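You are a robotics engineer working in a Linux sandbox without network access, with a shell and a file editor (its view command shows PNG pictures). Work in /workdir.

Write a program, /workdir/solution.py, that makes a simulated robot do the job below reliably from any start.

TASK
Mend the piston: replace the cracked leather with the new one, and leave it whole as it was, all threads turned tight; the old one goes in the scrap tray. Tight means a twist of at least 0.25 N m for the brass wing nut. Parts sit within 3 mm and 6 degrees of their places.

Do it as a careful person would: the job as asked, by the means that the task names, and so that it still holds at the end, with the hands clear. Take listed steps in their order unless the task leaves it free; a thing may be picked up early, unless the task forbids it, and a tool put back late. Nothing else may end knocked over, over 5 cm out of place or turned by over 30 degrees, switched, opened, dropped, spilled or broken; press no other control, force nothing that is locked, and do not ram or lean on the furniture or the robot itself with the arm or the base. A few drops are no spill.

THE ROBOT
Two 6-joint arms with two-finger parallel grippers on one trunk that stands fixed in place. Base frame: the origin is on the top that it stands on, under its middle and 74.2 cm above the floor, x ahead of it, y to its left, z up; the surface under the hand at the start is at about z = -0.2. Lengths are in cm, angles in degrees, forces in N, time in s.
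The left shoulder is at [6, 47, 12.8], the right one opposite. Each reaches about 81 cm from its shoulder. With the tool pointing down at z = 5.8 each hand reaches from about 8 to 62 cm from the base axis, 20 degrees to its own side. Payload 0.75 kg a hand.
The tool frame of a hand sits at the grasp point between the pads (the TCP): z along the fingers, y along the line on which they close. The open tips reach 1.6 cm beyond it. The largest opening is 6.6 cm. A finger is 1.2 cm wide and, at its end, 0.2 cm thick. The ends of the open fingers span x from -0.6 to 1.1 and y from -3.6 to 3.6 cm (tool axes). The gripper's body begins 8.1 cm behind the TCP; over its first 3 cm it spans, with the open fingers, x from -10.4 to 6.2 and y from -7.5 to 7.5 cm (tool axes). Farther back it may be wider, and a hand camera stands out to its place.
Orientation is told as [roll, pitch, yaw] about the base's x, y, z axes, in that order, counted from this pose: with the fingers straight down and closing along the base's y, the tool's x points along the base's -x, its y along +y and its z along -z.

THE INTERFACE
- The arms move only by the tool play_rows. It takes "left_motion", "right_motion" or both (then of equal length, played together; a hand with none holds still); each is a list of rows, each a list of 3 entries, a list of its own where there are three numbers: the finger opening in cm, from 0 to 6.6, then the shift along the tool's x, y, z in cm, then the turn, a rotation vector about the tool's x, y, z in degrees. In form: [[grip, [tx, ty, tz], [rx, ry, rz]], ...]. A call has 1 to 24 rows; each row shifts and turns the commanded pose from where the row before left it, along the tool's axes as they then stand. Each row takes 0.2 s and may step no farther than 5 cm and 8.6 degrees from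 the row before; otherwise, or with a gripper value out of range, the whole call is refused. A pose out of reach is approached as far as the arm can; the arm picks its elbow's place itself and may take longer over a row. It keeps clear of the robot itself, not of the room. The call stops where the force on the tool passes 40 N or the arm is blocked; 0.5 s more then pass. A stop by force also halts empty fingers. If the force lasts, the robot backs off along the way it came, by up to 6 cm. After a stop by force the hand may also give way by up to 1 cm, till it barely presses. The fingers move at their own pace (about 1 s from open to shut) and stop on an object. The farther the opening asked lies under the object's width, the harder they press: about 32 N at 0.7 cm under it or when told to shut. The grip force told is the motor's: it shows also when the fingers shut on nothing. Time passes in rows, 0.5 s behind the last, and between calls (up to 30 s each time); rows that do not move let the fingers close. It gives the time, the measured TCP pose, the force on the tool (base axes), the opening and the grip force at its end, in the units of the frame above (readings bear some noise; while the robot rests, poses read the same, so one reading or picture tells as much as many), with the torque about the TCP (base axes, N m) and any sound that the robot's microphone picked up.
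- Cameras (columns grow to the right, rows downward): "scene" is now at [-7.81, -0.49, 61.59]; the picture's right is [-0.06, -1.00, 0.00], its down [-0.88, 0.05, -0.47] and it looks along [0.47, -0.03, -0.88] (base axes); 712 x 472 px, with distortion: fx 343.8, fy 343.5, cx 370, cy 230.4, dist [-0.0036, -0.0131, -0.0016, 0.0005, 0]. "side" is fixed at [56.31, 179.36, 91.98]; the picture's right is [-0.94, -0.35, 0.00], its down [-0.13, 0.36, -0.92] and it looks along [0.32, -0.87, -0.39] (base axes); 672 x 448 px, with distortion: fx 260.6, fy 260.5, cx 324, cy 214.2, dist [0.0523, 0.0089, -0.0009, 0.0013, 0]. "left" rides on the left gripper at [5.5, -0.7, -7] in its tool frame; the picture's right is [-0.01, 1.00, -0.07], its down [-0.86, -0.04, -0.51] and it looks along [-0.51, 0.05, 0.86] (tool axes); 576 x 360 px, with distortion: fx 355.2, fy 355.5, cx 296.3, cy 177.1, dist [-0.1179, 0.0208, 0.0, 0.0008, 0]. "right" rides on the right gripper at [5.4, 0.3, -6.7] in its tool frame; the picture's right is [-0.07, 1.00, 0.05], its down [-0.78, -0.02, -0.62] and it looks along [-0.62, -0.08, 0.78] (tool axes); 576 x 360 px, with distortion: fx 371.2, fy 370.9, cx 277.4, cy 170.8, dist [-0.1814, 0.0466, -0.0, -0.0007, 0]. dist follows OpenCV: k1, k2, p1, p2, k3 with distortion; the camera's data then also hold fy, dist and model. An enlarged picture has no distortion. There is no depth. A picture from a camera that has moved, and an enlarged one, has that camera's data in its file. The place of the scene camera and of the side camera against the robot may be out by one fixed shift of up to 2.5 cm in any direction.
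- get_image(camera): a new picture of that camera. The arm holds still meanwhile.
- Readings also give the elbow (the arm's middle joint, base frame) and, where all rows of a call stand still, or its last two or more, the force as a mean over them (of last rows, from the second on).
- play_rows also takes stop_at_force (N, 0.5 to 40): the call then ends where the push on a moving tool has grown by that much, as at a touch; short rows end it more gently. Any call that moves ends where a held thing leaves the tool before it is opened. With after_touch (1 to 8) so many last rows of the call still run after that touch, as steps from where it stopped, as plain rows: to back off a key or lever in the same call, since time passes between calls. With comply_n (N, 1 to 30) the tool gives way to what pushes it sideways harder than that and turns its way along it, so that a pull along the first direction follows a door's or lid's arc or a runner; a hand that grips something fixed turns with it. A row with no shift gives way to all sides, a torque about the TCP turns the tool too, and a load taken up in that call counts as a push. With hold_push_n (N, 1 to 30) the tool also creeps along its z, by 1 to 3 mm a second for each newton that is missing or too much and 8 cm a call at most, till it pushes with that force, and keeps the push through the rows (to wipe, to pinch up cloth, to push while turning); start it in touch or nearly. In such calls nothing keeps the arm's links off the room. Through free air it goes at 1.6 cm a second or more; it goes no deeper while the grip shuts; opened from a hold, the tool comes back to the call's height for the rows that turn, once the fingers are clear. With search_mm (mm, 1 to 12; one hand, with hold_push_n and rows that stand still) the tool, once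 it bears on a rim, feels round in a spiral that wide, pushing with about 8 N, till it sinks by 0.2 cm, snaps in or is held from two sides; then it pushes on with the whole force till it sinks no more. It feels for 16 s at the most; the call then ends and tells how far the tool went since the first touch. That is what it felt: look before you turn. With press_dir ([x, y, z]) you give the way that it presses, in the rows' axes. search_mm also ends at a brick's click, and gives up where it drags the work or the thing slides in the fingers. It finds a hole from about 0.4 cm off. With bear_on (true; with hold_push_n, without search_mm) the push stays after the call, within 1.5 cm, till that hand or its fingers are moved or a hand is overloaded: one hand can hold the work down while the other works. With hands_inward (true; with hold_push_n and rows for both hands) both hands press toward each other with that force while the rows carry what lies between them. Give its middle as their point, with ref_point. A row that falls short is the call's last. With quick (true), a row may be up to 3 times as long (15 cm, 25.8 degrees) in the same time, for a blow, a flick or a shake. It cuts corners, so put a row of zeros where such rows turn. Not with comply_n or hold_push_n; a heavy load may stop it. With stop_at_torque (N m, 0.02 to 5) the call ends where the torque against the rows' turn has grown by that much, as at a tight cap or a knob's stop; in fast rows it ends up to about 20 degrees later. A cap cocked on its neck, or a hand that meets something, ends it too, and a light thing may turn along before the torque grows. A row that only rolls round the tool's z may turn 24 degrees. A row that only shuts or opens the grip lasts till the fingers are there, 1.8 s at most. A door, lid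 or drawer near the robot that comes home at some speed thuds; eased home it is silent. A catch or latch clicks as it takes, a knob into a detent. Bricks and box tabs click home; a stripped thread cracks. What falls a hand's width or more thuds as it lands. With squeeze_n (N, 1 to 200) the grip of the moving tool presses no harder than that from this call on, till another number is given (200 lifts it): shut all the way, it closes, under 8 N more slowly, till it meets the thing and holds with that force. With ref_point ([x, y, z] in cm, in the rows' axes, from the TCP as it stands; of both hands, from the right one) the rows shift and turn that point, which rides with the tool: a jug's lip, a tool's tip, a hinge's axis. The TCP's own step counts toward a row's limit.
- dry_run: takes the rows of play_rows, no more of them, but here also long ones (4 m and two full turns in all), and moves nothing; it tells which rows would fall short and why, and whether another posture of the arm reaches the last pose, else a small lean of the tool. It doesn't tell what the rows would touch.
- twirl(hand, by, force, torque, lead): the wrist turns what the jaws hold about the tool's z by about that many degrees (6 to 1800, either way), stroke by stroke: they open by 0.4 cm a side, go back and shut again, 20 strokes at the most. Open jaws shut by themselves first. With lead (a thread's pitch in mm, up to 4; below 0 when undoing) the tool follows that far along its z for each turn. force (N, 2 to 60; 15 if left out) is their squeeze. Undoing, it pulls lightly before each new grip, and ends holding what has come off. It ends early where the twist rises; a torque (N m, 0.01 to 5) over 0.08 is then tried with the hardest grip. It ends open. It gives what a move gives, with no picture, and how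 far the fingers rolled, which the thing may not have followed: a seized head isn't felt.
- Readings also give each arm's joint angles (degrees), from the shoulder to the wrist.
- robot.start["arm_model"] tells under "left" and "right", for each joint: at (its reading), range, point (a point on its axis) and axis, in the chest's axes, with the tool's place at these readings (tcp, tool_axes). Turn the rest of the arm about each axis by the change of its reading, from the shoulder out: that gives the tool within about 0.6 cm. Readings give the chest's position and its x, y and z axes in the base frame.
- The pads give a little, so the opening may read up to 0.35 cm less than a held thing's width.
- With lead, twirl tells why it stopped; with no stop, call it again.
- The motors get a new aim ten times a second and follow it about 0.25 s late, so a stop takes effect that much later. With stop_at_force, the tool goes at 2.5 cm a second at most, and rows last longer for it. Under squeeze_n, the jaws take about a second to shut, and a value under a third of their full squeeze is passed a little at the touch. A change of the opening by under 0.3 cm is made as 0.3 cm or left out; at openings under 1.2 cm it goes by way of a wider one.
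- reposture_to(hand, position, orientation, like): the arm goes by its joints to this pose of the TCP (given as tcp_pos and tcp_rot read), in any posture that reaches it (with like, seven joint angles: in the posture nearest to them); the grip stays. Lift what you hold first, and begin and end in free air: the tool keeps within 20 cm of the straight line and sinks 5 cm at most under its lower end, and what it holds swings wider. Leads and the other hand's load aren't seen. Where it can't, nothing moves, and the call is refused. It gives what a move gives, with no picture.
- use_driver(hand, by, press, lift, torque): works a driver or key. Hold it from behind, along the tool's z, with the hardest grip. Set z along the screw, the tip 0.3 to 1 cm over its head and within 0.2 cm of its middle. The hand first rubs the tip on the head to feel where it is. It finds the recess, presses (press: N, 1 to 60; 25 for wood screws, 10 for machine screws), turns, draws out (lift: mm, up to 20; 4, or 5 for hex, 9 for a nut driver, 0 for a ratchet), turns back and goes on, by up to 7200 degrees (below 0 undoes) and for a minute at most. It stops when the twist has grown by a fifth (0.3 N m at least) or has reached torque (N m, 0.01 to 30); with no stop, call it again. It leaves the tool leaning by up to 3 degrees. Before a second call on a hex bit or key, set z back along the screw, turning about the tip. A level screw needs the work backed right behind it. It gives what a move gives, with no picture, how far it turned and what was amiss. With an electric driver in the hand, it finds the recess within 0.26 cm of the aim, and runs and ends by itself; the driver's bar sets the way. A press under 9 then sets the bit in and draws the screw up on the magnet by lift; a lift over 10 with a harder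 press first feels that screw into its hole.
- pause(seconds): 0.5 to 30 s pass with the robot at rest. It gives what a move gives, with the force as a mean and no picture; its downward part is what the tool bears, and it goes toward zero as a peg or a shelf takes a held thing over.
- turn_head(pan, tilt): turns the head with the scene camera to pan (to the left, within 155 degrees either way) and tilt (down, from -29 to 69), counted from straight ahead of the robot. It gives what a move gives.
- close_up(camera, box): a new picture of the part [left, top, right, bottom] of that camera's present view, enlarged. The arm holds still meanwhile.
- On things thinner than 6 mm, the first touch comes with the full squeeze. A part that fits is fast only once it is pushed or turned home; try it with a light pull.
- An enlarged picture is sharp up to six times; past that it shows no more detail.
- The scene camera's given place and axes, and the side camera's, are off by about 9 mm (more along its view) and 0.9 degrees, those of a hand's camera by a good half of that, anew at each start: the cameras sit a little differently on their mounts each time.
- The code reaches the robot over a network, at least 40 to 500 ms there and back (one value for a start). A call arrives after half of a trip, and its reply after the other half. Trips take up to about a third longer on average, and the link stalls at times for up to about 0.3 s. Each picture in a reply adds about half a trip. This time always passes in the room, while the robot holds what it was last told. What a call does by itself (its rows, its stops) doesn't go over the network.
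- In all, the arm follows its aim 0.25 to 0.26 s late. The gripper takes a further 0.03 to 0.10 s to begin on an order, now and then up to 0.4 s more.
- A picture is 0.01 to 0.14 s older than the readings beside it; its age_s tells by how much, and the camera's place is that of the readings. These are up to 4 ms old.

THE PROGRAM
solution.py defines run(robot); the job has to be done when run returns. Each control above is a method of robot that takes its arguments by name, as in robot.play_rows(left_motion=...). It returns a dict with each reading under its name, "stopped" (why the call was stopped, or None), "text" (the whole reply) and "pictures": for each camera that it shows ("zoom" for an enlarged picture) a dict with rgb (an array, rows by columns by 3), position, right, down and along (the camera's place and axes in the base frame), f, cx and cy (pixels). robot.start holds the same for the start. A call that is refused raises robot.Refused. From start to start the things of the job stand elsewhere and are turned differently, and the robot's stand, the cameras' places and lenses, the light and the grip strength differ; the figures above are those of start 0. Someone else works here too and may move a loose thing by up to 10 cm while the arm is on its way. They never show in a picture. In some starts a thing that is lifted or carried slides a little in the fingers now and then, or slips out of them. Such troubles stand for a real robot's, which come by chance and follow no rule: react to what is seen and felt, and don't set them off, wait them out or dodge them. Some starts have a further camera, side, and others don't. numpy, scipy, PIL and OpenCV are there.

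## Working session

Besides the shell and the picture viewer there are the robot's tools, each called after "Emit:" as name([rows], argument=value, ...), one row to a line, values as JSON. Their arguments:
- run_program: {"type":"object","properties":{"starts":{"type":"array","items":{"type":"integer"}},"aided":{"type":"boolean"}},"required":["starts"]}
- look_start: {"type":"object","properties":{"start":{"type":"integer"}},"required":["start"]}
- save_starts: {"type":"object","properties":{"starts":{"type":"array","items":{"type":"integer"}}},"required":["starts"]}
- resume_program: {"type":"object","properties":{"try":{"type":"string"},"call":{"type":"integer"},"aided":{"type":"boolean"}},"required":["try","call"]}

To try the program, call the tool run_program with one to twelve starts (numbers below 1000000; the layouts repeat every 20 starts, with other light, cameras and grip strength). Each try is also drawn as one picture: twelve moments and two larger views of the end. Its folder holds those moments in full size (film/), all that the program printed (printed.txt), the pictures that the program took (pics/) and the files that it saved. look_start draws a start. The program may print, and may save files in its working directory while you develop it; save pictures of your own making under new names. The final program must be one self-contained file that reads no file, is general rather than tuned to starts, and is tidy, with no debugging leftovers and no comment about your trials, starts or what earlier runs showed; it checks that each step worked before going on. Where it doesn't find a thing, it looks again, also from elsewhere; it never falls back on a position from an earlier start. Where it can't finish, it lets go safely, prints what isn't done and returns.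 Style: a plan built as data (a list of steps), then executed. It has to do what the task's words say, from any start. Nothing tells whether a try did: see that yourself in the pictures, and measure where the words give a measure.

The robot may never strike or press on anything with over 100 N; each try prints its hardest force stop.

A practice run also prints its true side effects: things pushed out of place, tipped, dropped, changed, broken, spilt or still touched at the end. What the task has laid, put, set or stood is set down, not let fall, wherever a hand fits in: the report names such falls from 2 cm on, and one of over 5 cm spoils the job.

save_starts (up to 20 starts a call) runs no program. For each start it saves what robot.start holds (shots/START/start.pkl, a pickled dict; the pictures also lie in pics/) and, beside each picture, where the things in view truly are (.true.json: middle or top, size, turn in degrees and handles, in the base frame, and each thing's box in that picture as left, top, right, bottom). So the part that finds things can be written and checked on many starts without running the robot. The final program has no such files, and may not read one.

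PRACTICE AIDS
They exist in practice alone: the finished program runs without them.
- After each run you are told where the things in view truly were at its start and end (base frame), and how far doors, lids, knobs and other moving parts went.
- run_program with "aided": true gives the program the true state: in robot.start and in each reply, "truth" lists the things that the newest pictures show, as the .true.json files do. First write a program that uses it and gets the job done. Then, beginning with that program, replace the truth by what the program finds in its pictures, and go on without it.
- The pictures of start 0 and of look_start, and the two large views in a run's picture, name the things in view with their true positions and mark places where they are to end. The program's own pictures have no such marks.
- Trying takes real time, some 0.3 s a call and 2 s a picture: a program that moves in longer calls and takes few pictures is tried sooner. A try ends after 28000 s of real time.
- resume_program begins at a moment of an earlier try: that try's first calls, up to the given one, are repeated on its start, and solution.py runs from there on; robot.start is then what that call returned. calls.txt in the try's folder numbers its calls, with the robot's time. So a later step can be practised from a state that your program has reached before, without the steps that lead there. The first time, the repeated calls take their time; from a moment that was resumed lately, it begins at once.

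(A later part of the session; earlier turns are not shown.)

```bash
cd /workdir && cat src/c_shapes.py src/d_arm.py src/e_bench.py
```

```text
# ---------------------------------------------------------------- shapes
# The piston's shapes are nominal; their common size factor is measured.

BORE = 0.54
ROD_TOP = 15.6
BOTH_SIDES = (1, -1)


@dataclass(frozen=True)
class Section:
    """A place at which a part can be gripped."""
    radius: float
    height: float  # of the fingertips over the part's underside


@dataclass(frozen=True, eq=False)
class Part:
    """A part of the piston. Its frame sits in the middle of its underside, z up."""
    name: str
    solids: list
    seat: float        # height of its underside on the piston
    height: float
    widest: Section
    grip: Section
    other_faces: list  # (tilt, spin) with which it can lie, other than upright
    period: int = 0    # the turn after which it looks the same; 0 if it is plain round

    @property
    def radius(self):
        return self.widest.radius

    @property
    def turns(self):
        """The turns about z that are worth trying in a search."""
        return range(0, self.period or 1, 12)


def ring(*outside):
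    return [Lathe((BORE, 0), *outside, (BORE, outside[-1][1]))]


def wing(side):
    outline = [(0.8, 0), (2.3, 1.19), (2.54, 1.9), (2.09, 2.5), (1.42, 2.31), (0.8, 1.26)]
    return Prism(*([(side * x, y, z) for x, z in outline] for y in (-0.22, 0.22)), spacing=0.2)


def port(angle):
    corners = 0.28 * heading(np.arange(0.0, 360, 45)) + 1.355 * heading(angle)
    return Prism(corners + 2.2 * UP, corners + 2.4 * UP)


def stand():
    """The bolted foot with its clamp, and the rod with its flange."""
    hexagon = heading(np.arange(30.0, 360, 60))
    solids = [block((-5.1, 5.1), (-3.5, 3.5), (0, 0.58)),
              Lathe((0, 3.94), (0.8, 3.94), (0.8, 6.78), (2.5, 6.78), (2.5, 7.5), (0.5, 7.5),
                    (0.5, ROD_TOP - 0.2), (0.4, ROD_TOP), (0, ROD_TOP))]
    for y in BOTH_SIDES:
        solids.append(block((-3.48, 3.48), (0.2 * y, 2.16 * y), (0.58, 3.94)))
        for x in BOTH_SIDES:
            solids.append(Prism(*(0.58 * hexagon + [4.28 * x, 2.645 * y, z]
                                  for z in (0.58, 0.95)), spacing=0.25))
            solids.append(Prism(*(0.66 * hexagon[:, [0, 2, 1]] + [2.24 * x, out * y, 2.32]
                                  for out in (2.16, 2.71)), spacing=0.25))
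    return solids


STAND = stand()
CUP = ring((2.68, 0), (2.8, 1.6), (2.5, 1.6), (2.44, 0.42))
PORTS = [port(angle) for angle in np.arange(0.0, 360, 60)]
OLD_LEATHER, NEW_LEATHER = (
    Part(name, CUP, seat=7.5, height=1.6, widest=Section(2.8, 0.9), grip=Section(2.79, 0.55),
         other_faces=[(180, 0), (86, 0)])
    for name in ("cracked leather", "new leather"))
FOLLOWER = Part("brass follower", ring((2.2, 0), (2.2, 0.86), (1.88, 0.86), (1.88, 2.4)) + PORTS,
                seat=7.9, height=2.4, widest=Section(2.2, 0.6), grip=Section(1.9, 1.58),
                other_faces=[(180, 0), (102, 0)], period=60)
VALVE = Part("red rubber valve", ring((2.13, 0), (2.13, 0.43), (1.09, 0.43), (1.09, 1.3)),
             seat=10.3, height=1.3, widest=Section(2.13, 0.5), grip=Section(1.09, 0.55),
             other_faces=[(180, 0), (90, 0)])
GUARD = Part("steel valve guard", ring((1.1, 0), (1.1, 0.51), (2.09, 0.51), (2.09, 1.4)),
             seat=11.6, height=1.4, widest=Section(2.09, 0.9), grip=Section(2.09, 0.55),
             other_faces=[(180, 0), (90, 0)])
SPACER = Part("white spacer", ring((1.14, 0), (1.14, 1.1)),
              seat=13.0, height=1.1, widest=Section(1.14, 0.4), grip=Section(1.14, 0.28),
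              other_faces=[(90, 0)])
NUT = Part("brass wing nut", ring((1.05, 0), (0.89, 1.34)) + [wing(side) for side in BOTH_SIDES],
           seat=14.1, height=2.5, widest=Section(2.55, 1.9), grip=Section(0.97, 0.3),
           other_faces=[(83, 20), (83, -20)], period=180)
PARTS = [OLD_LEATHER, NEW_LEATHER, FOLLOWER, VALVE, GUARD, SPACER, NUT]


def finger(side, back):
    """A finger of a shut hand in the tool's frame, from its tip to z = back."""
    sections = []
    for z in (1.6, back):
        x0, x1, y0, y1 = [-0.15, 0.845, 0, 0.152] + (1.6 - z) * np.array([-0.352, 0.199, 0.096, 0.444])
        sections.append([(x0, side * y0, z), (x1, side * y0, z), (x1, side * y1, z), (x0, side * y1, z)])
    solid = Prism(*sections, spacing=0.08)
    solid.rims = tuple(rim[solid.rims[0][:, 2] > back + 0.01] for rim in solid.rims)
    return solid


OPEN = 6.6
PAD = np.array([0.35, 0, 1.6])
FINGER_ENDS = [[finger(side, -1.5)] for side in BOTH_SIDES]
FINGERS = [[finger(side, -6), block((0, 3.1), (0.4 * side, 2.8 * side), (-6, -3.2))]
           for side in BOTH_SIDES]


def finger_bodies(pair, tool, width):
    return [(solids, tool @ pose([0, side * width / 2, 0])) for solids, side in zip(pair, BOTH_SIDES)]


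def lattice(xs, ys, zs):
    return np.array(list(product(xs, ys, zs)), float)


def grid(x, y, zs):
    """Points at most 1.5 cm apart over the ranges of x and y, at the heights zs."""
    return lattice(*(np.linspace(a, b, 2 + int(abs(b - a) / 1.5)) for a, b in (x, y)), zs)


GRIPPER_BODY = np.vstack([grid((-3.5, 3), (-7.5, 7.5), (-8.1, -13)),
                          grid((-10.8, -5), (-2.3, 2.3), (-9, -12, -15)),
                          grid((4.5, 7), (-1.8, 1.8), (-6.3, -10)),
                          lattice((-4, 4), (-4, 4), (-17, -23))])


def hand_points(width):
    """Points on the outside of a hand, in the tool's frame."""
    sections = [((-0.2, 0.9), 0.2, 1.6), ((-0.7, 1.2), 0.9, 0), ((-1.3, 1.5), 1.6, -1.5),
                ((-2, 3.1), 2.8, -3.8), ((-3, 3.1), 2.8, -6)]
    one_finger = np.vstack([grid(x, (width / 2, width / 2 + thick), [z]) for x, thick, z in sections])
    return np.vstack([GRIPPER_BODY, one_finger, one_finger * [1, -1, 1]])


# ---------------------------------------------------------------- arms

class Trouble(Exception):
    """A step did not work."""


class Halted(Trouble):
    """The robot stopped a move."""


def rot_y(angle):
    return rot([0, angle, 0])


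def tool_axes(azimuth, lean=0.0):
    """Fingers down, their tips leaning toward the azimuth; the camera looks that way too."""
    return rot_z(azimuth) @ rot_y(-lean) @ TOOL_DOWN


def eased(count):
    """Shares of the way for a move of count full rows that starts and ends gently."""
    steps = np.r_[0.5, np.ones(max(0, int(np.ceil(count)) - 1)), 0.5, 0.15, 0.04]
    return np.cumsum(steps) / steps.sum()


class Arm:
    """An arm with its hand and camera. Its poses are where the tool truly is: the readings
    are corrected by joint offsets, and the commands lead each joint by its friction."""
    STRETCH = np.array([0.005, 0.013, 0.008, 0, 0.006, 0])
    # A joint's lead, by term: constant, reach, direction, direction times reach.
    LEAD = np.array([[0, 0, 0.15, 0], [0, -1.25, 0.5, 0.65], [-0.4, 0, 0.45, 0],
                     [0, 0, 0.15, 0], [0, 0, 0.2, 0], [0, 0, 0.3, 0]])
    SCATTER = np.array([0.1, 0.17, 0.26, 0.12, 0.2, 0.16])

    def __init__(self, robot, name):
        self.robot, self.name = robot, name
        start, model = robot.start, robot.start["arm_model"][name]
        chest = pose(start["chest position"], np.array(start["chest axes"]).T)
        chain = apply(chest, [*np.array(model["point"])[[1, 3, 5]], model["tcp"]])
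        self.shoulder, self.lengths = chain[0], norm(np.diff(chain, axis=0), axis=1)
        self.middle = np.array([-70 * np.sign(self.shoulder[1]), 40, 60, 0, 80, 0])
        self.offsets = np.zeros(6)
        self.lead = self.LEAD.copy()
        self.lead_doubt = np.array([np.eye(4) * doubt ** 2 for doubt in (0.04, 0.15, 0.12, 0.05, 0.06, 0.05)])
        self.camera = None  # its pose on the tool
        self.aim = None     # the commanded pose; after a stop it is known only roughly
        self.halted = False
        self.opening = OPEN
        self.note(start)

    # Kinematics: waist, shoulder, elbow, forearm roll, wrist pitch, tool spin.

    def forward(self, joints):
        upper = rot_z(joints[0]) @ rot_y(joints[1])
        fore = upper @ rot_y(joints[2])
        hand = fore @ rot_z(joints[3]) @ rot_y(joints[4]) @ rot_z(joints[5])
        return pose(self.shoulder + self.lengths @ [upper[:, 2], fore[:, 2], hand[:, 2]], hand)

    def backward(self, frame):
        upper, fore, hand = self.lengths
        wrist = frame[:3, 3] - hand * frame[:3, 2] - self.shoulder
        bend = np.arccos(np.clip((wrist @ wrist - upper ** 2 - fore ** 2) / (2 * upper * fore), -1, 1))
        lift = angle_between(wrist, UP) - bearing([upper + fore * np.cos(bend), fore * np.sin(bend)])
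        rest = (rot_z(bearing(wrist)) @ rot_y(lift + np.degrees(bend))).T @ frame[:3, :3]
        return np.array([bearing(wrist), lift, np.degrees(bend), bearing(rest[:, 2]),
                         angle_between(rest[:, 2], UP), bearing([-rest[2, 0], rest[2, 1]])])

    def tool_at(self, joints, offsets=None):
        offsets = self.offsets if offsets is None else offsets
        return self.forward(joints + offsets + self.STRETCH * (joints - self.middle))

    def joints_for(self, frame):
        return self.middle + (self.backward(frame) - self.offsets - self.middle) / (1 + self.STRETCH)

    def reaches(self, frame, least_bend=16):
        waist, lift, bend, roll, pitch, spin = self.joints_for(frame)
        return (abs(waist - self.middle[0]) < 90 and -35 < lift < 80 and least_bend < bend < 150
                and abs(roll) < 80 and 15 < pitch < 122 and abs(spin) < 170)

    # Readings.

    def note(self, reply):
        def reading(name):
            return np.array(reply[f"{self.name}_{name}"], float)

        axes = Rotation.from_euler("xyz", reading("tcp_rot"), degrees=True).as_matrix() @ TOOL_DOWN
        self.joints = self.backward(pose(reading("tcp_pos"), axes))
        self.width, self.torque = float(reading("width")), reading("torque")[2]

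    @property
    def tool(self):
        return self.tool_at(self.joints)

    def look(self):
        """A picture from the hand's camera, with its place and with the fingers masked."""
        view = View(self.robot.get_image(camera=self.name)["pictures"][self.name])
        if self.camera is None:
            self.camera = self.find_mount(view)
        view.frame = self.tool @ self.camera
        view.cover(finger_bodies(FINGERS, self.tool, self.width))
        return view

    def find_mount(self, view):
        """The camera's place on the tool, from where it sees the fingers."""
        told = inverse(view.told) @ self.forward(self.joints)
        search, matches = EdgeSearch(view), []
        for depth in np.arange(-2.6, 2.61, 0.1):
            tool = shifted(told, depth * UP)
            score, turn = search.best(finger_bodies(FINGER_ENDS, tool, self.width), 60)
            seen = apply(turn, tool[:3, 3])
            matches.append((score, seen * tool[2, 3] / seen[2] - told[:3, 3]))

        def arrange(twist):
            return [(finger_bodies(FINGER_ENDS, twisted(np.eye(4), twist) @ told, self.width), ())]

        twist, _ = fit_edges([view], arrange, [0.4, 0.4, 0.7, 0.4, 0.4, 0.4],
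                             np.r_[max(matches, key=first)[1], 0, 0, 0], (5, 4, 3, 2, 2, 1.5, 1, 1, 0.8, 0.8))
        trace("mount", self.name, twist, view.support(*arrange(twist)[0])[0])  #dev
        return inverse(twisted(np.eye(4), twist) @ told)

    # Moves.

    def lead_terms(self, joints, direction):
        reach = self.lengths[:2] @ np.sin(np.radians([joints[1], joints[1] + joints[2]])) / 45
        return np.stack([np.ones(6), np.full(6, reach), direction, direction * reach], 1)

    def command(self, joints, direction):
        return self.forward(joints + (self.lead * self.lead_terms(joints, direction)).sum(1))

    def learn(self, wanted, direction):
        """Refines the lead of the joints that moved from how far they fell short (a Kalman step)."""
        terms = self.lead_terms(wanted, direction)
        for j in np.flatnonzero(direction):
            doubt = self.lead_doubt[j] + np.eye(4) * (0.05 * self.SCATTER[j]) ** 2
            gain = doubt @ terms[j] / (terms[j] @ doubt @ terms[j] + self.SCATTER[j] ** 2)
            self.lead[j] += gain * np.clip(wanted[j] - self.joints[j], -0.8, 0.8)
            self.lead_doubt[j] = doubt - np.outer(gain, terms[j] @ doubt)

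    def reset_aim(self):
        """In free air: makes the commanded pose known again."""
        self.aim, self.halted = self.command(self.joints, np.zeros(6)), False
        angles = Rotation.from_matrix(self.aim[:3, :3] @ TOOL_DOWN).as_euler("xyz", degrees=True)
        self.note(self.robot.reposture_to(hand=self.name, position=self.aim[:3, 3].tolist(),
                                          orientation=angles.tolist()))

    def row(self, twist):
        return [float(self.opening), list(map(float, twist[:3])), list(map(float, twist[3:]))]

    def rows_to(self, command, quick=False):
        whole, rows = twist_between(self.aim, command), []
        count = max(norm(whole[:3]) / 4.9, norm(whole[3:]) / (25 if quick else 8.5))
        for left in range(int(count) + 1, 0, -1):
            twist = (twist_between(self.aim, command) / left).round(2)  # as the robot rounds them
            self.aim = twisted(self.aim, twist)
            rows.append(self.row(twist))
        return rows

    def play(self, rows, **options):
        for begin in range(0, len(rows), 24):
            reply = self.robot.play_rows(**{f"{self.name}_motion": rows[begin:begin + 24]}, **options)
            self.note(reply)
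            if reply["stopped"]:
                reached = self.forward(self.joints)
                on_line = shifted(self.aim, (reached - self.aim)[2, 3] * UP)
                self.aim, self.halted = reached if "measured" in reply["stopped"] else on_line, True
                raise Halted(reply["stopped"])

    def follow(self, path, free=True, quick=False, **options):
        """Goes through the joint readings of path; free tells that it ends in free air."""
        last_stretch = path[-1] - [self.joints, *path][-5:][0]
        commands = [self.command(joints, np.clip((joints - before) / 0.02, -1, 1))
                    for before, joints in zip([self.joints, *path], path)]
        self.play([row for command in commands for row in self.rows_to(command, quick)], quick=quick, **options)
        if free: trace("   free", self.name, self.halted, *self.joints, *last_stretch, *(self.backward(self.aim) - self.joints), *(path[-1] - self.joints), len(path), quick)  #dev
        if free and (self.halted or abs(path[-1] - self.joints).max() > 1.6):
            if not self.halted: trace("off path", path[-1] - self.joints)  #dev
            self.reset_aim()
        elif free:
            self.learn(path[-1], np.sign(last_stretch) * (abs(last_stretch) > 0.08))

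    def feel_to(self, goal, step=0.4, force=16):
        """Goes up or down to the goal unless something resists; tells how far it fell short."""
        way = np.sign((goal - self.tool)[2, 3])
        leverage = np.sin(np.radians(min(self.joints[2], 90))) ** 2  # friction reads higher on a stretched arm
        for _ in range(3):
            before = self.tool
            try:
                self.follow(self.line(goal, step), free=False, stop_at_force=float(min(force / leverage, 36)))
                break
            except Halted as stop:
                gained, left = way * (self.tool - before)[2, 3], way * (goal - self.tool)[2, 3]
                if "asked" not in str(stop) or gained < 0.3 or left < 0.7:
                    break
        return way * (goal - self.tool)[2, 3]

    def rise(self, height):
        self.follow(self.line(shifted(self.tool, height * UP)))

    def line(self, goal, step=2.0):
        """The joint path that takes the tool straight to the goal."""
        start = self.tool
        whole = twist_between(start, goal)
        return [self.joints_for(twisted(start, share * whole))
                for share in eased(max(norm(whole[:3]) / step, norm(whole[3:]) / 7))]

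    @staticmethod
    def sweep(start, end):
        """The joint path from one posture to another."""
        return [start + share * (end - start) for share in eased((abs(end - start) / [5, 5, 7, 7, 8, 8]).max())]

    def settle(self, goal, across=0.08, upright=0.12):
        """Corrects the last fraction of a move in free air. Each joint that moves adds
        its scatter, so only those move that are worth it."""
        def miss(joints):
            tool = self.tool_at(joints)
            return (np.r_[apply(tool, PAD) - apply(goal, PAD), twist_between(goal, tool)[3:]]
                    / [across, across, upright, 0.8, 0.8, 1.5])

        for _ in range(12):
            now = miss(self.joints)
            if max(norm(now[:2]), *abs(now[2:])) < 1:
                break
            slopes = np.array([miss(self.joints + nudge) - now for nudge in np.eye(6)]).T
            choices = []
            for chosen in np.array(list(product((0, 1), repeat=6)))[1:]:
                change = chosen * np.linalg.lstsq(slopes * chosen, -now, rcond=1e-6)[0]
                choices.append((norm(now + slopes @ change) ** 2 + norm(slopes * chosen * self.SCATTER) ** 2 / 4, change))
            self.follow([self.joints + np.clip(min(choices, key=first)[1], -3, 3)])
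        trace("   settle", _, miss(self.joints))  #dev

    def grip(self, opening, **options):
        """Takes the strain off the joints, then moves the fingers."""
        strain = twist_between(self.aim, self.command(self.joints, np.zeros(6)))
        rows = self.rows_to(twisted(self.aim, strain * (1 if opening > self.width else 0.6)))
        self.opening = min(opening, OPEN)
        self.play(rows + [self.row(np.zeros(6))], **options)


# ---------------------------------------------------------------- the bench

PIVOT = 13.0  # the piston's frame sits this high on the rod
FOOT_HULL = [block((-5.1, 5.1), (-3.5, 3.5), (-1, 1)), block((-3.5, 3.5), (-2.7, 2.7), (0, 4)),
             drum(2.5, 4, 7.5), drum(0.5, 7.5, ROD_TOP)]
ARM_BASE = [block((-11.5, 11.5), (-12, 12), (-1, 2.5)), drum(9, 0, 17)]
HEAD_POST = [drum(6.2, -1, 3.5), drum(3.8, 0, 8), drum(2.4, 6, 45, -12)]
LEAFLET = [Prism(*([(0, y, 0), (22, y, 0), (22, y, 30)] for y in (-23, 23)))]
TRAY_SIZE = np.array([12.8, 10.7, 2.8])
TRAY_FLOOR = 0.45


def tray_walls(length, width, height):
    x, y = length / 2, width / 2
    return ([block((side * (x - 0.5), side * x), (0.9 - y, y - 0.9), (0, height)) for side in BOTH_SIDES]
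            + [block((0.9 - x, x - 0.9), (side * (y - 0.5), side * y), (0, height)) for side in BOTH_SIDES])


class Bench:
    """What is known of the things on the table."""

    def __init__(self):
        self.size = 1.0
        self.piston = None  # its pose
        self.nut = None     # the nut's pose in the piston's frame, while it is on the rod
        self.stack = [part for part in PARTS if part is not NEW_LEATHER]
        self.lying = {}     # the poses of loose parts
        self.any_face = {NEW_LEATHER}  # the parts that may not lie upright
        self.standing = {"head post": (HEAD_POST, np.eye(4))}

    @property
    def table(self):
        return 0.0 if self.piston is None else self.piston[2, 3] - PIVOT * self.size

    @property
    def foot(self):
        return (self.piston @ self.level(0))[:3, 3]

    @property
    def nut_gap(self):
        return self.nut[2, 3] - self.level(NUT.seat)[2, 3]

    @property
    def tray_floor(self):
        return apply(self.standing["tray"][1], TRAY_FLOOR * UP)

    def ground(self, point):
        """The point under this one on the table, or on the tray's floor."""
        return np.r_[point[:2], self.table + TRAY_FLOOR * self.in_tray(point)]

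    def in_tray(self, point):
        return abs(apply(inverse(self.standing["tray"][1]), point)[:2]).max() < 4

    def level(self, height):
        """The pose, in the piston's frame, of the point at that nominal height on the rod."""
        return pose((height - PIVOT) * self.size * UP)

    def shape(self, part):
        return [(part.solids, scaled(np.eye(4), self.size))]

    def resting(self, part, tilt, spin):
        """The pose in which the part lies on that face, over the origin."""
        axes = rot([tilt, 0, 0]) @ rot_z(spin)
        points = self.size * np.vstack([solid.rims[0] for solid in part.solids]) @ axes.T
        return pose(-np.r_[points[:, :2].mean(0), points[:, 2].min()], axes)

    def piston_shape(self, without=None):
        pieces = [(STAND, 0)] + [(part.solids, part.seat) for part in self.stack if part is not without]
        return [(solids, scaled(self.level(seat), self.size)) for solids, seat in pieces]

    def obstacles(self, ignore=None):
        """Convex hulls of everything that stands about, each as (solids, pose)."""
        found = [body for name, body in self.standing.items() if name != ignore]
        if self.piston is not None:
            hulls = [drum(part.radius, part.seat, part.seat + part.height)
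                     for part in self.stack if part is not ignore]
            found.append((FOOT_HULL + hulls, scaled(self.piston @ self.level(0), self.size)))
        return found + [([drum(part.radius, 0, part.height)], scaled(place, self.size))
                        for part, place in self.lying.items() if part is not ignore]

    def over_rod(self, part):
        """Where the fingertips are while the part is on its seat, and while it is clear of the rod."""
        return [(self.piston @ self.level(height + part.grip.height))[:3, 3]
                for height in (part.seat, ROD_TOP + 1.2)]

    def over_place(self, part, point):
        """Where the fingertips are while the part stands at the point, and while it is lifted."""
        low = point + part.grip.height * self.size * UP
        return [low, low + 4 * UP]


def clearance(points, obstacles):
    return min(solid.distance(apply(inverse(frame), points)) for solids, frame in obstacles for solid in solids)
```

```bash
cd /workdir && cat src/f_hands.py src/g_eyes.py
```

```text
# ---------------------------------------------------------------- hands

class Hands:
    """Moves the two arms about the bench, one at a time, and keeps track of what is held."""

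    def __init__(self, robot, bench):
        self.bench = bench
        self.arms = [Arm(robot, name) for name in ("left", "right")]
        self.held = self.section = None  # the part in the hand, and where it is gripped
        self.hold = None                 # its pose in the tool's frame
        bench.standing.update({arm.name: (ARM_BASE, pose(arm.shoulder * [1, 1, 0])) for arm in self.arms})

    def nearest_first(self, point):
        return sorted(self.arms, key=lambda arm: norm(arm.shoulder - point))

    def park(self):
        azimuth = self.arm.middle[0] * 0.7
        home = pose(self.arm.shoulder + 21 * heading(azimuth) + 13 * UP, tool_axes(azimuth, 5))
        if norm((home - self.arm.tool)[:3, 3]) > 3:
            self.travel(home)

    def use(self, arm):
        if arm is not self.arm:
            self.park()
            self.arm = arm
            arm.reset_aim()

    def outside(self):
        """Points on the hand and on what it holds, in the tool's frame."""
        points = hand_points(max(self.arm.width, self.arm.opening))
        if self.held is None:
            return points
        hull = drum(self.held.radius, 0, self.held.height).corners
        return np.vstack([points, apply(scaled(self.hold, self.bench.size), [*hull, *hull * [0.5, 0.5, 1]])])

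    def travel(self, goal):
        """Takes the tool to the goal, rising over whatever stands in the way."""
        arm, points, obstacles = self.arm, self.outside(), self.bench.obstacles()
        if not arm.reaches(goal, 6):
            raise Trouble("the place is out of reach")
        if arm.halted:
            arm.reset_aim()

        def room(path):
            between = [(a + b) / 2 for a, b in zip(path, path[1:])]
            swept = np.vstack([apply(arm.tool_at(joints), points) for joints in [*path, *between]])
            return np.array([clearance(swept, [each]) for each in obstacles] + [swept[:, 2].min() - self.bench.table])

        def raised(frame, height, inward):
            frame = shifted(frame, max(height - frame[2, 3], 0) * UP)
            home = unit((arm.shoulder - frame[:3, 3]) * [1, 1, 0])
            options = (shifted(frame, back * home) for back in range(inward, inward + 16))
            return [arm.joints_for(option) for option in options if arm.reaches(option)][:1]

        start, end, routes = arm.joints, arm.joints_for(goal), []
        enough = np.minimum(room([start]), room([end])).clip(max=2.7) - 0.2
        for height, inward in ((0, 0), (8, 0), (12, 0), (17, 0), (21, 0), (24, 0), (21, 8), (27, 0), (27, 8), (35, 4)):
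            via = raised(arm.tool, height, inward) + raised(goal, height, inward) if height else []
            stops = [start, *via, end]
            path = [joints for a, b in zip(stops, stops[1:]) if abs(a - b).max() > 0.01 for joints in arm.sweep(a, b)]
            gaps = room([start, *path])
            overlap = (enough.clip(max=0) - gaps).max(initial=0)
            routes.append(((overlap, (enough - gaps).max()), path or [end]))
            if (gaps >= enough).all():
                break
        (overlap, _), path = min(routes, key=first)
        trace("  travel", goal[:3, 3], len(routes), *min(routes, key=first)[0], enough.min())  #dev
        if overlap > 0.3:
            raise Trouble("there is no free way for the hand")
        arm.follow(path)

    def look_at(self, point, back, height, lean=0, turn=0):
        """A picture of the point from the hand, which stands that far back from it and over it."""
        arm, obstacles = self.arm, self.bench.obstacles()
        azimuth = bearing(point - arm.shoulder) - turn * np.sign(arm.middle[0])
        for more in range(0, 41, 5):
            goal = pose(point - (back + more / 8) * heading(azimuth) + height * UP, tool_axes(azimuth, lean + more))
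            if arm.reaches(goal, 22) and clearance(apply(goal, self.outside()), obstacles) > 2.5:
                self.travel(goal)
                return arm.look()
        return None

    def best_azimuth(self, arm, lean, part, low, high, azimuths=None):
        """How to turn the hand whose fingertips go from high down to low, at the part: (cost, azimuth)."""
        obstacles, points, choices = self.bench.obstacles(part), hand_points(self.opening_for(part)), [(np.inf, 0)]
        straight = bearing(low - arm.shoulder)
        turns = range(-150, 151, 15) if azimuths is None else wrap(azimuths - straight)
        for turn in sorted(turns, key=abs):
            frames = [tips_at(tips, tool_axes(straight + turn, lean)) for tips in np.linspace(low, high, 7)]
            if arm.reaches(frames[0], 12) and arm.reaches(frames[-1], 12):
                room = clearance(np.vstack([apply(frame, points) for frame in frames]), obstacles)
                stretch = max(26 - arm.joints_for(frames[-1])[2], 0)
                if room > -0.3:
                    choices.append((abs(turn) / 8 + 20 * max(1.2 - room, 0) ** 2 + stretch ** 2 / 3, turn))
            if min(choices)[0] <= abs(turn) / 8:
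                break
        return min(choices)[0], straight + min(choices)[1]

    def choose_grasp(self, part, station, *later, azimuths=None):
        """Turns to the arm that best suits this station and the later ones; gives its tool's axes here."""
        choices = [(np.inf, None, 0, 0)]
        for lean, arm in product(range(0, 43, 6), self.arms):
            cost = lean * (20 if part is NUT else 1) + 10 * (arm is not self.arm)
            if cost < min(choices, key=first)[0]:
                here, azimuth = self.best_azimuth(arm, lean, part, *station, azimuths)
                cost += here + sum(self.best_azimuth(arm, lean, part, *other)[0] for other in later)
                choices.append((cost, arm, lean, azimuth))
        cost, arm, lean, azimuth = min(choices, key=first)
        if arm is None:
            raise Trouble(f"no hand can get at the {part.name}")
        trace("  grasp", arm.name, lean, azimuth - bearing(station[0] - arm.shoulder), cost)  #dev
        self.use(arm)
        arm.opening = self.opening_for(part)
        return tool_axes(azimuth, lean)

    def opening_for(self, part):
        return min(2 * part.radius * self.bench.size + 2.5, OPEN)

    def reach_for(self, part, section, place, axes, deeper=0.0):
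        """Lowers the open fingers round that section of the part, and grips it."""
        arm, size = self.arm, self.bench.size
        goal = tips_at(apply(place, section.height * size * UP) - deeper * UP, axes)
        if arm.width / 2 - section.radius * size < 0.8:
            above = shifted(goal, (part.height - section.height + 0.5) * size * UP)
            arm.follow(arm.line(above))
            arm.settle(above, upright=0.3)
        arm.follow(arm.line(goal, 1.2))
        if (arm.tool - goal)[2, 3] > 0.7:
            raise Trouble(f"something keeps the fingers off the {part.name}")
        arm.settle(goal, across=0.12)
        self.close_on(part, section, place)

    def close_on(self, part, section, place):
        """Grips the part that is at that place, and checks its width."""
        loose_rubber = part is VALVE and part not in self.bench.stack  # a firm grip would close its hole
        self.arm.grip(0, squeeze_n=1.2 * section.radius if loose_rubber else {NUT: 30, VALVE: 15}.get(part, 20))
        trace("  gripped", part.name, self.arm.width / 2 / self.bench.size, apply(inverse(place) @ self.arm.tool, PAD), last(self.arm.name + "_grasp_force"))  #dev
        self.held, self.section, self.hold = part, section, inverse(self.arm.tool) @ place
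        self.hold[1, 3] = 0
        if not part.period:
            self.hold = self.hold @ pose(axes=rot_z(bearing(self.hold[1]) - 90))
        self.check_grip()

    def gripping(self, tolerance=0.45):
        excess = self.arm.width - 1.93 * self.section.radius * self.bench.size
        return -tolerance - 0.4 * self.section.radius * (self.held is VALVE) < excess < tolerance

    def check_grip(self):
        if not self.gripping():
            raise Trouble(f"the {self.held.name} is not in the fingers")

    def carrying(self, place, azimuth):
        """The tool's pose that puts the held part at the place, with the hand turned to the azimuth."""
        turn = azimuth + 90 - bearing(self.hold[1])
        return pose(place[:3, 3], swing(UP, place[:3, 2]) @ rot_z(turn)) @ inverse(self.hold)

    @property
    def lean(self):
        """How far the fingers lean while the held part is upright."""
        return bearing(-self.hold[[2, 0], 2])

    def release(self, opening=OPEN):
        self.held = None
        self.arm.grip(opening)

    def state(self, tag, rod=None):  #dev
        a = self.arm; p = apply(inverse(rod) @ a.tool, PAD) + PIVOT * self.bench.size * UP if rod is not None else apply(a.tool, PAD) - self.bench.table * UP  #dev
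        trace("   ", tag, p / self.bench.size, "w", a.width, "F", last(a.name + "_force"), "T", a.torque, "spin", round(a.joints[5]), "t", last("clock"))  #dev


def tips_at(point, axes):
    """The tool's pose that has the middle between the fingertips at the point."""
    return pose(point - axes @ PAD, axes)


# ---------------------------------------------------------------- eyes

SEEN = 0.3    # the support from which a picture confirms a thing where it is expected
FOUND = 0.42  # the support that it takes anywhere else
SURE = 0.6    # the support at which a search ends at once
CELL = 0.25
TABLE_MAP = lattice(np.arange(-5, 75, CELL), np.arange(-50, 50, CELL), [0]).reshape(320, 400, 3)
GREEN, YELLOW = (-0.7, 1, -0.3), (0.5, 0.5, -1)


class Eyes:
    """Finds and measures things with the head's camera and those of the hands."""

    def __init__(self, robot, bench, hands):
        self.robot, self.bench, self.hands = robot, bench, hands
        self.correction = np.eye(4)  # of the place that the head's camera is said to have
        self.wide = None
        self.rods = {}  # the piston's pose as each arm saw it last from close by

    # The head's camera.

    def overview(self):
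        self.wide = View(self.robot.get_image(camera="scene")["pictures"]["scene"], self.correction)
        self.find_leaflet(self.wide)
        self.wide.cover([self.bench.standing["leaflet"]])
        return self.wide

    def zoom(self, point, reach):
        """An enlarged picture of what lies within reach of the point."""
        size = np.array([self.wide.width, self.wide.height])
        local = apply(inverse(self.correction @ self.wide.told), point)
        half = size * min(reach * self.wide.focal[1] / local[2] / size[1], 0.5)
        middle = np.clip(self.wide.project(local), half, size - half)
        reply = self.robot.close_up(camera="scene", box=np.r_[middle - half, middle + half].round().tolist())
        return View(reply["pictures"]["zoom"], self.correction)

    def patches(self, view, colour, across):
        """The places where a patch of that width has most more of the colour than the table has."""
        points = TABLE_MAP + self.bench.table * UP
        pixels = view.pixels(points + UP)
        tint = view.sample(view.tone, pixels) @ colour
        excess = np.clip(tint - np.median(tint[view.shows(pixels)]), 0, 0.5) * view.shows(pixels)
        score = ndimage.gaussian_filter(excess, across / 3 / CELL)
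        for _ in range(3):
            point = points[np.unravel_index(score.argmax(), score.shape)]
            score[norm(points - point, axis=2) < across] = 0
            yield point

    def find_leaflet(self, view):
        """The leaflet's foot is the longest straight step from table to white."""
        steps = []
        for turn in range(-50, 51, 2):
            points = TABLE_MAP @ rot_z(turn).T + self.bench.table * UP
            blue = view.sample(view.tone, view.pixels(points))[..., 2]
            step = np.clip(ndimage.minimum_filter1d(blue, 3, 0)[4:] - blue[:-4], 0, 0.35)
            step = ndimage.uniform_filter1d(step, int(45 / CELL), 1, mode="constant")
            steps.append((step.max(), pose(points[2:][np.unravel_index(step.argmax(), step.shape)], rot_z(turn))))
        trace("leaflet", max(steps, key=first)[0], max(steps, key=first)[1][:3, 3], bearing(max(steps, key=first)[1][:3, 0]))  #dev
        self.bench.standing["leaflet"] = LEAFLET, max(steps, key=first)[1]

    def find_tray(self, view):
        for point in self.patches(view, YELLOW, 10):
            guesses = [twisted(pose(point), [0, 0, 0, 0, 0, turn, long, wide, 0])
                       for turn, long, wide in product(range(0, 180, 6), (-0.06, 0.06), (-0.06, 0.06))]
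            support, place = locate(view, [(tray_walls(*TRAY_SIZE), np.eye(4))], guesses,
                                    [0.5, 0.5, 0.05, 0.1, 0.1, 4, 0.06, 0.06, 0.06], 14)
            trace("tray", support, place[:3, 3], bearing(place[:3, 0]), TRAY_SIZE * norm(place[:3, :3], axis=0))  #dev
            if support > SEEN:
                self.bench.standing["tray"] = tray_walls(*TRAY_SIZE * norm(place[:3, :3], axis=0)), rigid(place)
                return
        raise Trouble("the scrap tray is not in sight")

    def find_piston(self):
        bench = self.bench
        for pan, tilt in ((0, 62), (30, 55), (-30, 55), (0, 40)):
            self.robot.turn_head(pan=pan, tilt=tilt)
            for point in self.patches(self.overview(), GREEN, 8):
                view = self.zoom(point + 7 * UP, 12)
                guesses = [scaled(pose(point, rot_z(turn)), size)
                           for turn, size in product(range(0, 180, 8), (0.9, 0.97, 1.04, 1.11))]
                support, foot = locate(view, moved(inverse(bench.level(0)), bench.piston_shape()), guesses,
                                       [1, 1, 2, 1, 1, 4], 90)
                trace("piston", support, foot[:3, 3], bearing(foot[:3, 0]), norm(foot[:3, 0]))  #dev
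                if support > SEEN:
                    eye = view.frame[:3, 3]
                    farther = eye[2] / (eye[2] - foot[2, 3])
                    bench.size = farther * norm(foot[:3, 0])
                    foot = pose(eye + farther * (foot[:3, 3] - eye), rot_z(bearing(foot[:3, 0])))
                    bench.piston = foot @ inverse(bench.level(0))
                    return
        raise Trouble("the piston is not in sight")

    def align_head(self):
        """Corrects the place of the head's camera by the piston, which the hands have measured."""
        bench = self.bench
        view = self.zoom((bench.piston @ bench.level(7))[:3, 3], 10)
        guesses = [shifted(bench.piston, rise * UP) for rise in (-2, 0, 2)]
        support, seen = locate(view, bench.piston_shape(), guesses, [1, 1, 1.5, 0.7, 0.7, 0.7], 110)
        trace("head", support, twist_between(bench.piston, seen))  #dev
        if support < SEEN:
            raise Trouble("the head's camera does not show the piston")
        self.correction = bench.piston @ inverse(seen) @ self.correction

    # The hands' cameras.

    def calibrate(self):
        """Looks at the piston with both hands, and solves for its place and size and the joints' offsets."""
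        bench, hands, sights = self.bench, self.hands, []
        guess, foot = bench.piston, bench.foot
        spread = np.r_[np.tile([1.3, 1, 1, 3, 3, 2.5], 2), 1.5, 1.5, 1.5, 1, 0.05]

        def unpack(values):
            values = values * spread
            return (dict(zip(hands.arms, values[:12].reshape(2, 6))),
                    twisted(guess, [*values[12:15], 0, 0, values[15]]), 1 + values[16])

        def misfit(values):
            offsets, piston, size = unpack(values)
            found = [arm.tool_at(joints, offsets[arm]) @ arm.camera @ pose(size * seen[:3, 3], seen[:3, :3])
                     for arm, joints, seen in sights]
            return np.concatenate([values] + [twist_between(piston, each) * [20, 20, 12, 4, 4, 3] for each in found])

        values = np.zeros(len(spread))
        for arm in reversed(hands.nearest_first(foot)):
            hands.use(arm)
            count = 0
            for viewpoint in ((10, 25, 0, 0), (10, 13, 20, 35), (5, 20, 0, -35),
                              (14, 22, 10, 20), (12, 18, 10, -20), (8, 28, 0, 30)):
                view = hands.look_at(foot, *viewpoint) if count < 3 else None
                if view is None:
                    continue
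                guesses = [bench.piston] if count else [
                    twisted(bench.piston, [0, 0, rise, *tilt, 0])
                    for rise in (-2, 0, 2) for tilt in ((0, 0), (4, 0), (-4, 0), (0, 4), (0, -4))]
                support, found = locate(view, bench.piston_shape(), guesses, [1, 1, 1, 4, 4, 4], 40 if count else 90)
                if support > 0.45:
                    count += 1
                    seen = inverse(view.frame) @ found
                    sights.append((arm, arm.joints, pose(seen[:3, 3] / bench.size, seen[:3, :3])))
                    values = least_squares(misfit, values, loss="soft_l1", f_scale=3).x
                    offsets, bench.piston, bench.size = unpack(values)
                    for each in hands.arms:
                        each.offsets = offsets[each]
                trace("calib", support, values * spread, bench.size, "res", abs(misfit(values)[16:]).max())  #dev
            if count < 2:
                raise Trouble(f"the {arm.name} hand's camera does not show the piston")
        bench.nut = bench.level(NUT.seat)

    def see_rod(self, view):
        """The piston's pose as this arm, in its present posture, sees it."""
        bench, hands = self.bench, self.hands
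        screens = moved(bench.piston @ bench.nut, bench.shape(NUT)) if NUT in bench.stack else []
        if hands.held:
            screens = moved(hands.arm.tool @ hands.hold, bench.shape(hands.held))
        shape = bench.piston_shape(without=NUT)
        _, counts = view.support(*(moved(inverse(view.frame), bodies) for bodies in (moved(bench.piston, shape), screens)))
        if counts.sum() > 110:
            support, rod = locate(view, shape, [bench.piston], [0.08, 0.08, 0.08, 0.15, 0.15, 0.3], 12, screens)
            trace("  rod", support, counts.sum(), twist_between(bench.piston, rod))  #dev
            if support < SEEN:
                raise Trouble("the piston is not in sight")
            self.rods[hands.arm] = rod
        return self.rods.get(hands.arm, bench.piston)

    def see_on_rod(self, view, rod, part):
        """The support for the part being on its seat; the nut may be anywhere on its thread, and is measured."""
        bench = self.bench
        if part is not NUT:
            seat, screens = rod @ bench.level(part.seat), moved(rod, bench.piston_shape(without=part))
            guesses = [seat @ pose(axes=rot_z(turn)) for turn in part.turns]
            support, place = locate(view, bench.shape(part), guesses, [0.1, 0.1, 0.15, 1.5, 1.5, 5], 0, screens)
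            trace("  on rod", part.name, support, twist_between(seat, place))  #dev
            return support * (norm((place - seat)[:3, 3] / [0.3, 0.3, 0.5]) < 1)
        anywhere = [shifted(bench.level(NUT.seat), gap * UP) @ pose(axes=rot_z(turn))
                    for gap, turn in product((0, 0.3, 0.6, 0.9, 1.2), range(0, 180, 8))]
        for guesses in ([bench.nut], anywhere):
            support, place = locate(view, bench.shape(NUT), [rod @ guess for guess in guesses],
                                    [0.02, 0.02, 0.2, 0.3, 0.3, 10], 0)
            trace("  nut", support, (inverse(rod @ bench.level(NUT.seat)) @ place)[2, 3], bearing((inverse(rod) @ place)[:3, 0]), [(truth_of(NUT.name) or {}).get(k) for k in ("foot_top_z", "yaw", "tilt")])  #dev
            if support > FOUND:
                bench.nut = on_axis(inverse(rod) @ place)
                return support
        return 0.0

    def see_hold(self, view):
        """Measures how the held part sits in the fingers. It may have slid, and rubber is a little squashed."""
        hands, part = self.hands, self.hands.held
        hands.check_grip()
        squash = 0.06 if part is VALVE else 0.001
        pads = hands.arm.tool @ pose(PAD)
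        hold = twisted(shifted(hands.hold, -PAD), [0, 0, 0, 0, 0, 0, 0, -squash, 0])
        fits = []
        for slides, tilts in (((0, 0.2), [0]), ((-0.3, 0, 0.3, 0.6), range(-30, 31, 6))):
            guesses = [twisted(pads, [0, 0, slide, 0, tilt, 0]) @ hold for slide, tilt in product(slides, tilts)]
            fits.append(locate(view, self.bench.shape(part), guesses, [0.15, 0.15, 0.1, 2, 2, 4, 0.001, squash, 0.001], 8 * len(slides)))
            support, place = max(fits, key=first)
            if support > 0.55:
                break
        trace("  hold", support, twist_between(hands.arm.tool @ hands.hold, rigid(place)), norm(place[:3, 1]), "tips in part", apply(inverse(place) @ hands.arm.tool, PAD), "tilt", angle_between(place[:3, 2], UP), (truth_of(part.name) or {}).get("tilt"), len(fits))  #dev
        if support < SEEN:
            raise Trouble(f"the {part.name} is not seen in the fingers")
        hands.hold = inverse(hands.arm.tool) @ rigid(place)

    def see_lying(self, part):
        """Measures the place of a loose part from the hand over it; tells whether it lies as was thought."""
        thought = self.bench.lying[part]
        support, place = self.match(self.hands.arm.look(), part, [thought[:3, 3]], 80)
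        trace("  lying", part.name, support, (place - thought)[:3, 3], place[2, 3] - self.bench.table, "tilt", angle_between(place[:3, 2], UP), (truth_of(part.name) or {}).get("tilt"))  #dev
        if support < FOUND:
            raise Trouble(f"the {part.name} is not where it was")
        self.bench.lying[part] = place
        return norm((place - thought)[:2, 3]) < 1 and angle_between(place[:3, 2], thought[:3, 2]) < 8

    # Searching.

    def match(self, view, part, points, reach):
        """How the part lies within reach pixels of one of the points: (support, pose)."""
        bench, fits = self.bench, []
        for tilt, spin in [(0, 0)] + (part.other_faces if part in bench.any_face else []):
            resting = bench.resting(part, tilt, spin)
            shape, turns = moved(resting, bench.shape(part)), range(0, 360, 15) if tilt % 180 else part.turns
            guesses = [pose(bench.ground(point), rot_z(turn)) for point, turn in product(points, turns)]
            support, place = locate(view, shape, guesses, [0.5, 0.5, 0.15, 0.5, 0.5, 8], reach)
            _, counts = view.support(moved(inverse(view.frame) @ place, shape))
            fits.append(((support - SEEN) * counts.sum(), support, place @ resting))
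        if len(fits) > 1: trace("    faces", part.name, [(round(a), round(float(b), 2)) for a, b, c in fits], (truth_of(part.name) or {}).get("tilt"))  #dev
        return max(fits, key=first)[1:]

    def search(self, view, part, middle, reach):
        """The best match for the part on the table round the middle: (support, pose)."""
        view.cover(self.bench.obstacles(ignore=part))
        spacing = norm(middle - view.frame[:3, 3]) / 6
        steps = np.arange(-round(reach / spacing), round(reach / spacing) + 1) * spacing
        found = self.match(view, part, middle + lattice(steps, steps, [0]), int(view.focal[0] / 9))  #dev
        trace("  search", part.name, found[0], found[1][:3, 3], (truth_of(part.name) or {}).get("centre"), "tilt", angle_between(found[1][:3, 2], UP)); return found  #dev
        return self.match(view, part, middle + lattice(steps, steps, [0]), int(view.focal[0] / 9))

    def search_by_head(self, part, near):
        yield self.search(self.zoom(near, 14), part, near, 14)
        for middle in sorted(lattice((0, 22, 44), (-20, 20), [self.bench.table]), key=lambda point: norm(point - near)):
            yield self.search(self.zoom(middle, 15), part, middle, 22)

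    def search_by_hand(self, part, near):
        bench, hands = self.bench, self.hands
        for middle in (near, bench.foot + [9, 0, 0], bench.tray_floor, bench.table * UP):
            for arm in hands.nearest_first(middle):
                hands.use(arm)
                view = hands.look_at(middle, 13, 20)
                if view is not None:
                    yield self.search(view, part, middle, 18)

    def find(self, part):
        """Looks for a loose part: on the rod, where it was, all over the table, and from the hands."""
        bench, hands = self.bench, self.hands
        known = bench.lying.pop(part, None)
        near, on_rod, best = bench.foot if known is None else known[:3, 3], 0.0, (0.0, None)
        if known is None and all(part.seat > other.seat for other in bench.stack):
            on_rod = self.see_on_rod(self.zoom(bench.piston[:3, 3], 8), bench.piston, part)
        for searches in [self.search_by_head] + [self.search_by_hand] * (hands.held is None):
            if max(on_rod, best[0]) < FOUND:
                for found in searches(part, bench.ground(near)):
                    best = max(best, found, key=first)
                    if best[0] > SURE:
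                        break
                hands.park()
        if best[0] > FOUND:
            bench.lying[part] = best[1]
        elif on_rod > SEEN:
            bench.stack.append(part)

    def review(self):
        """Looks where the tray and all loose parts are."""
        self.hands.park()
        self.find_tray(self.overview())
        for part in PARTS:
            if part not in self.bench.stack and part is not self.hands.held:
                self.find(part)
```

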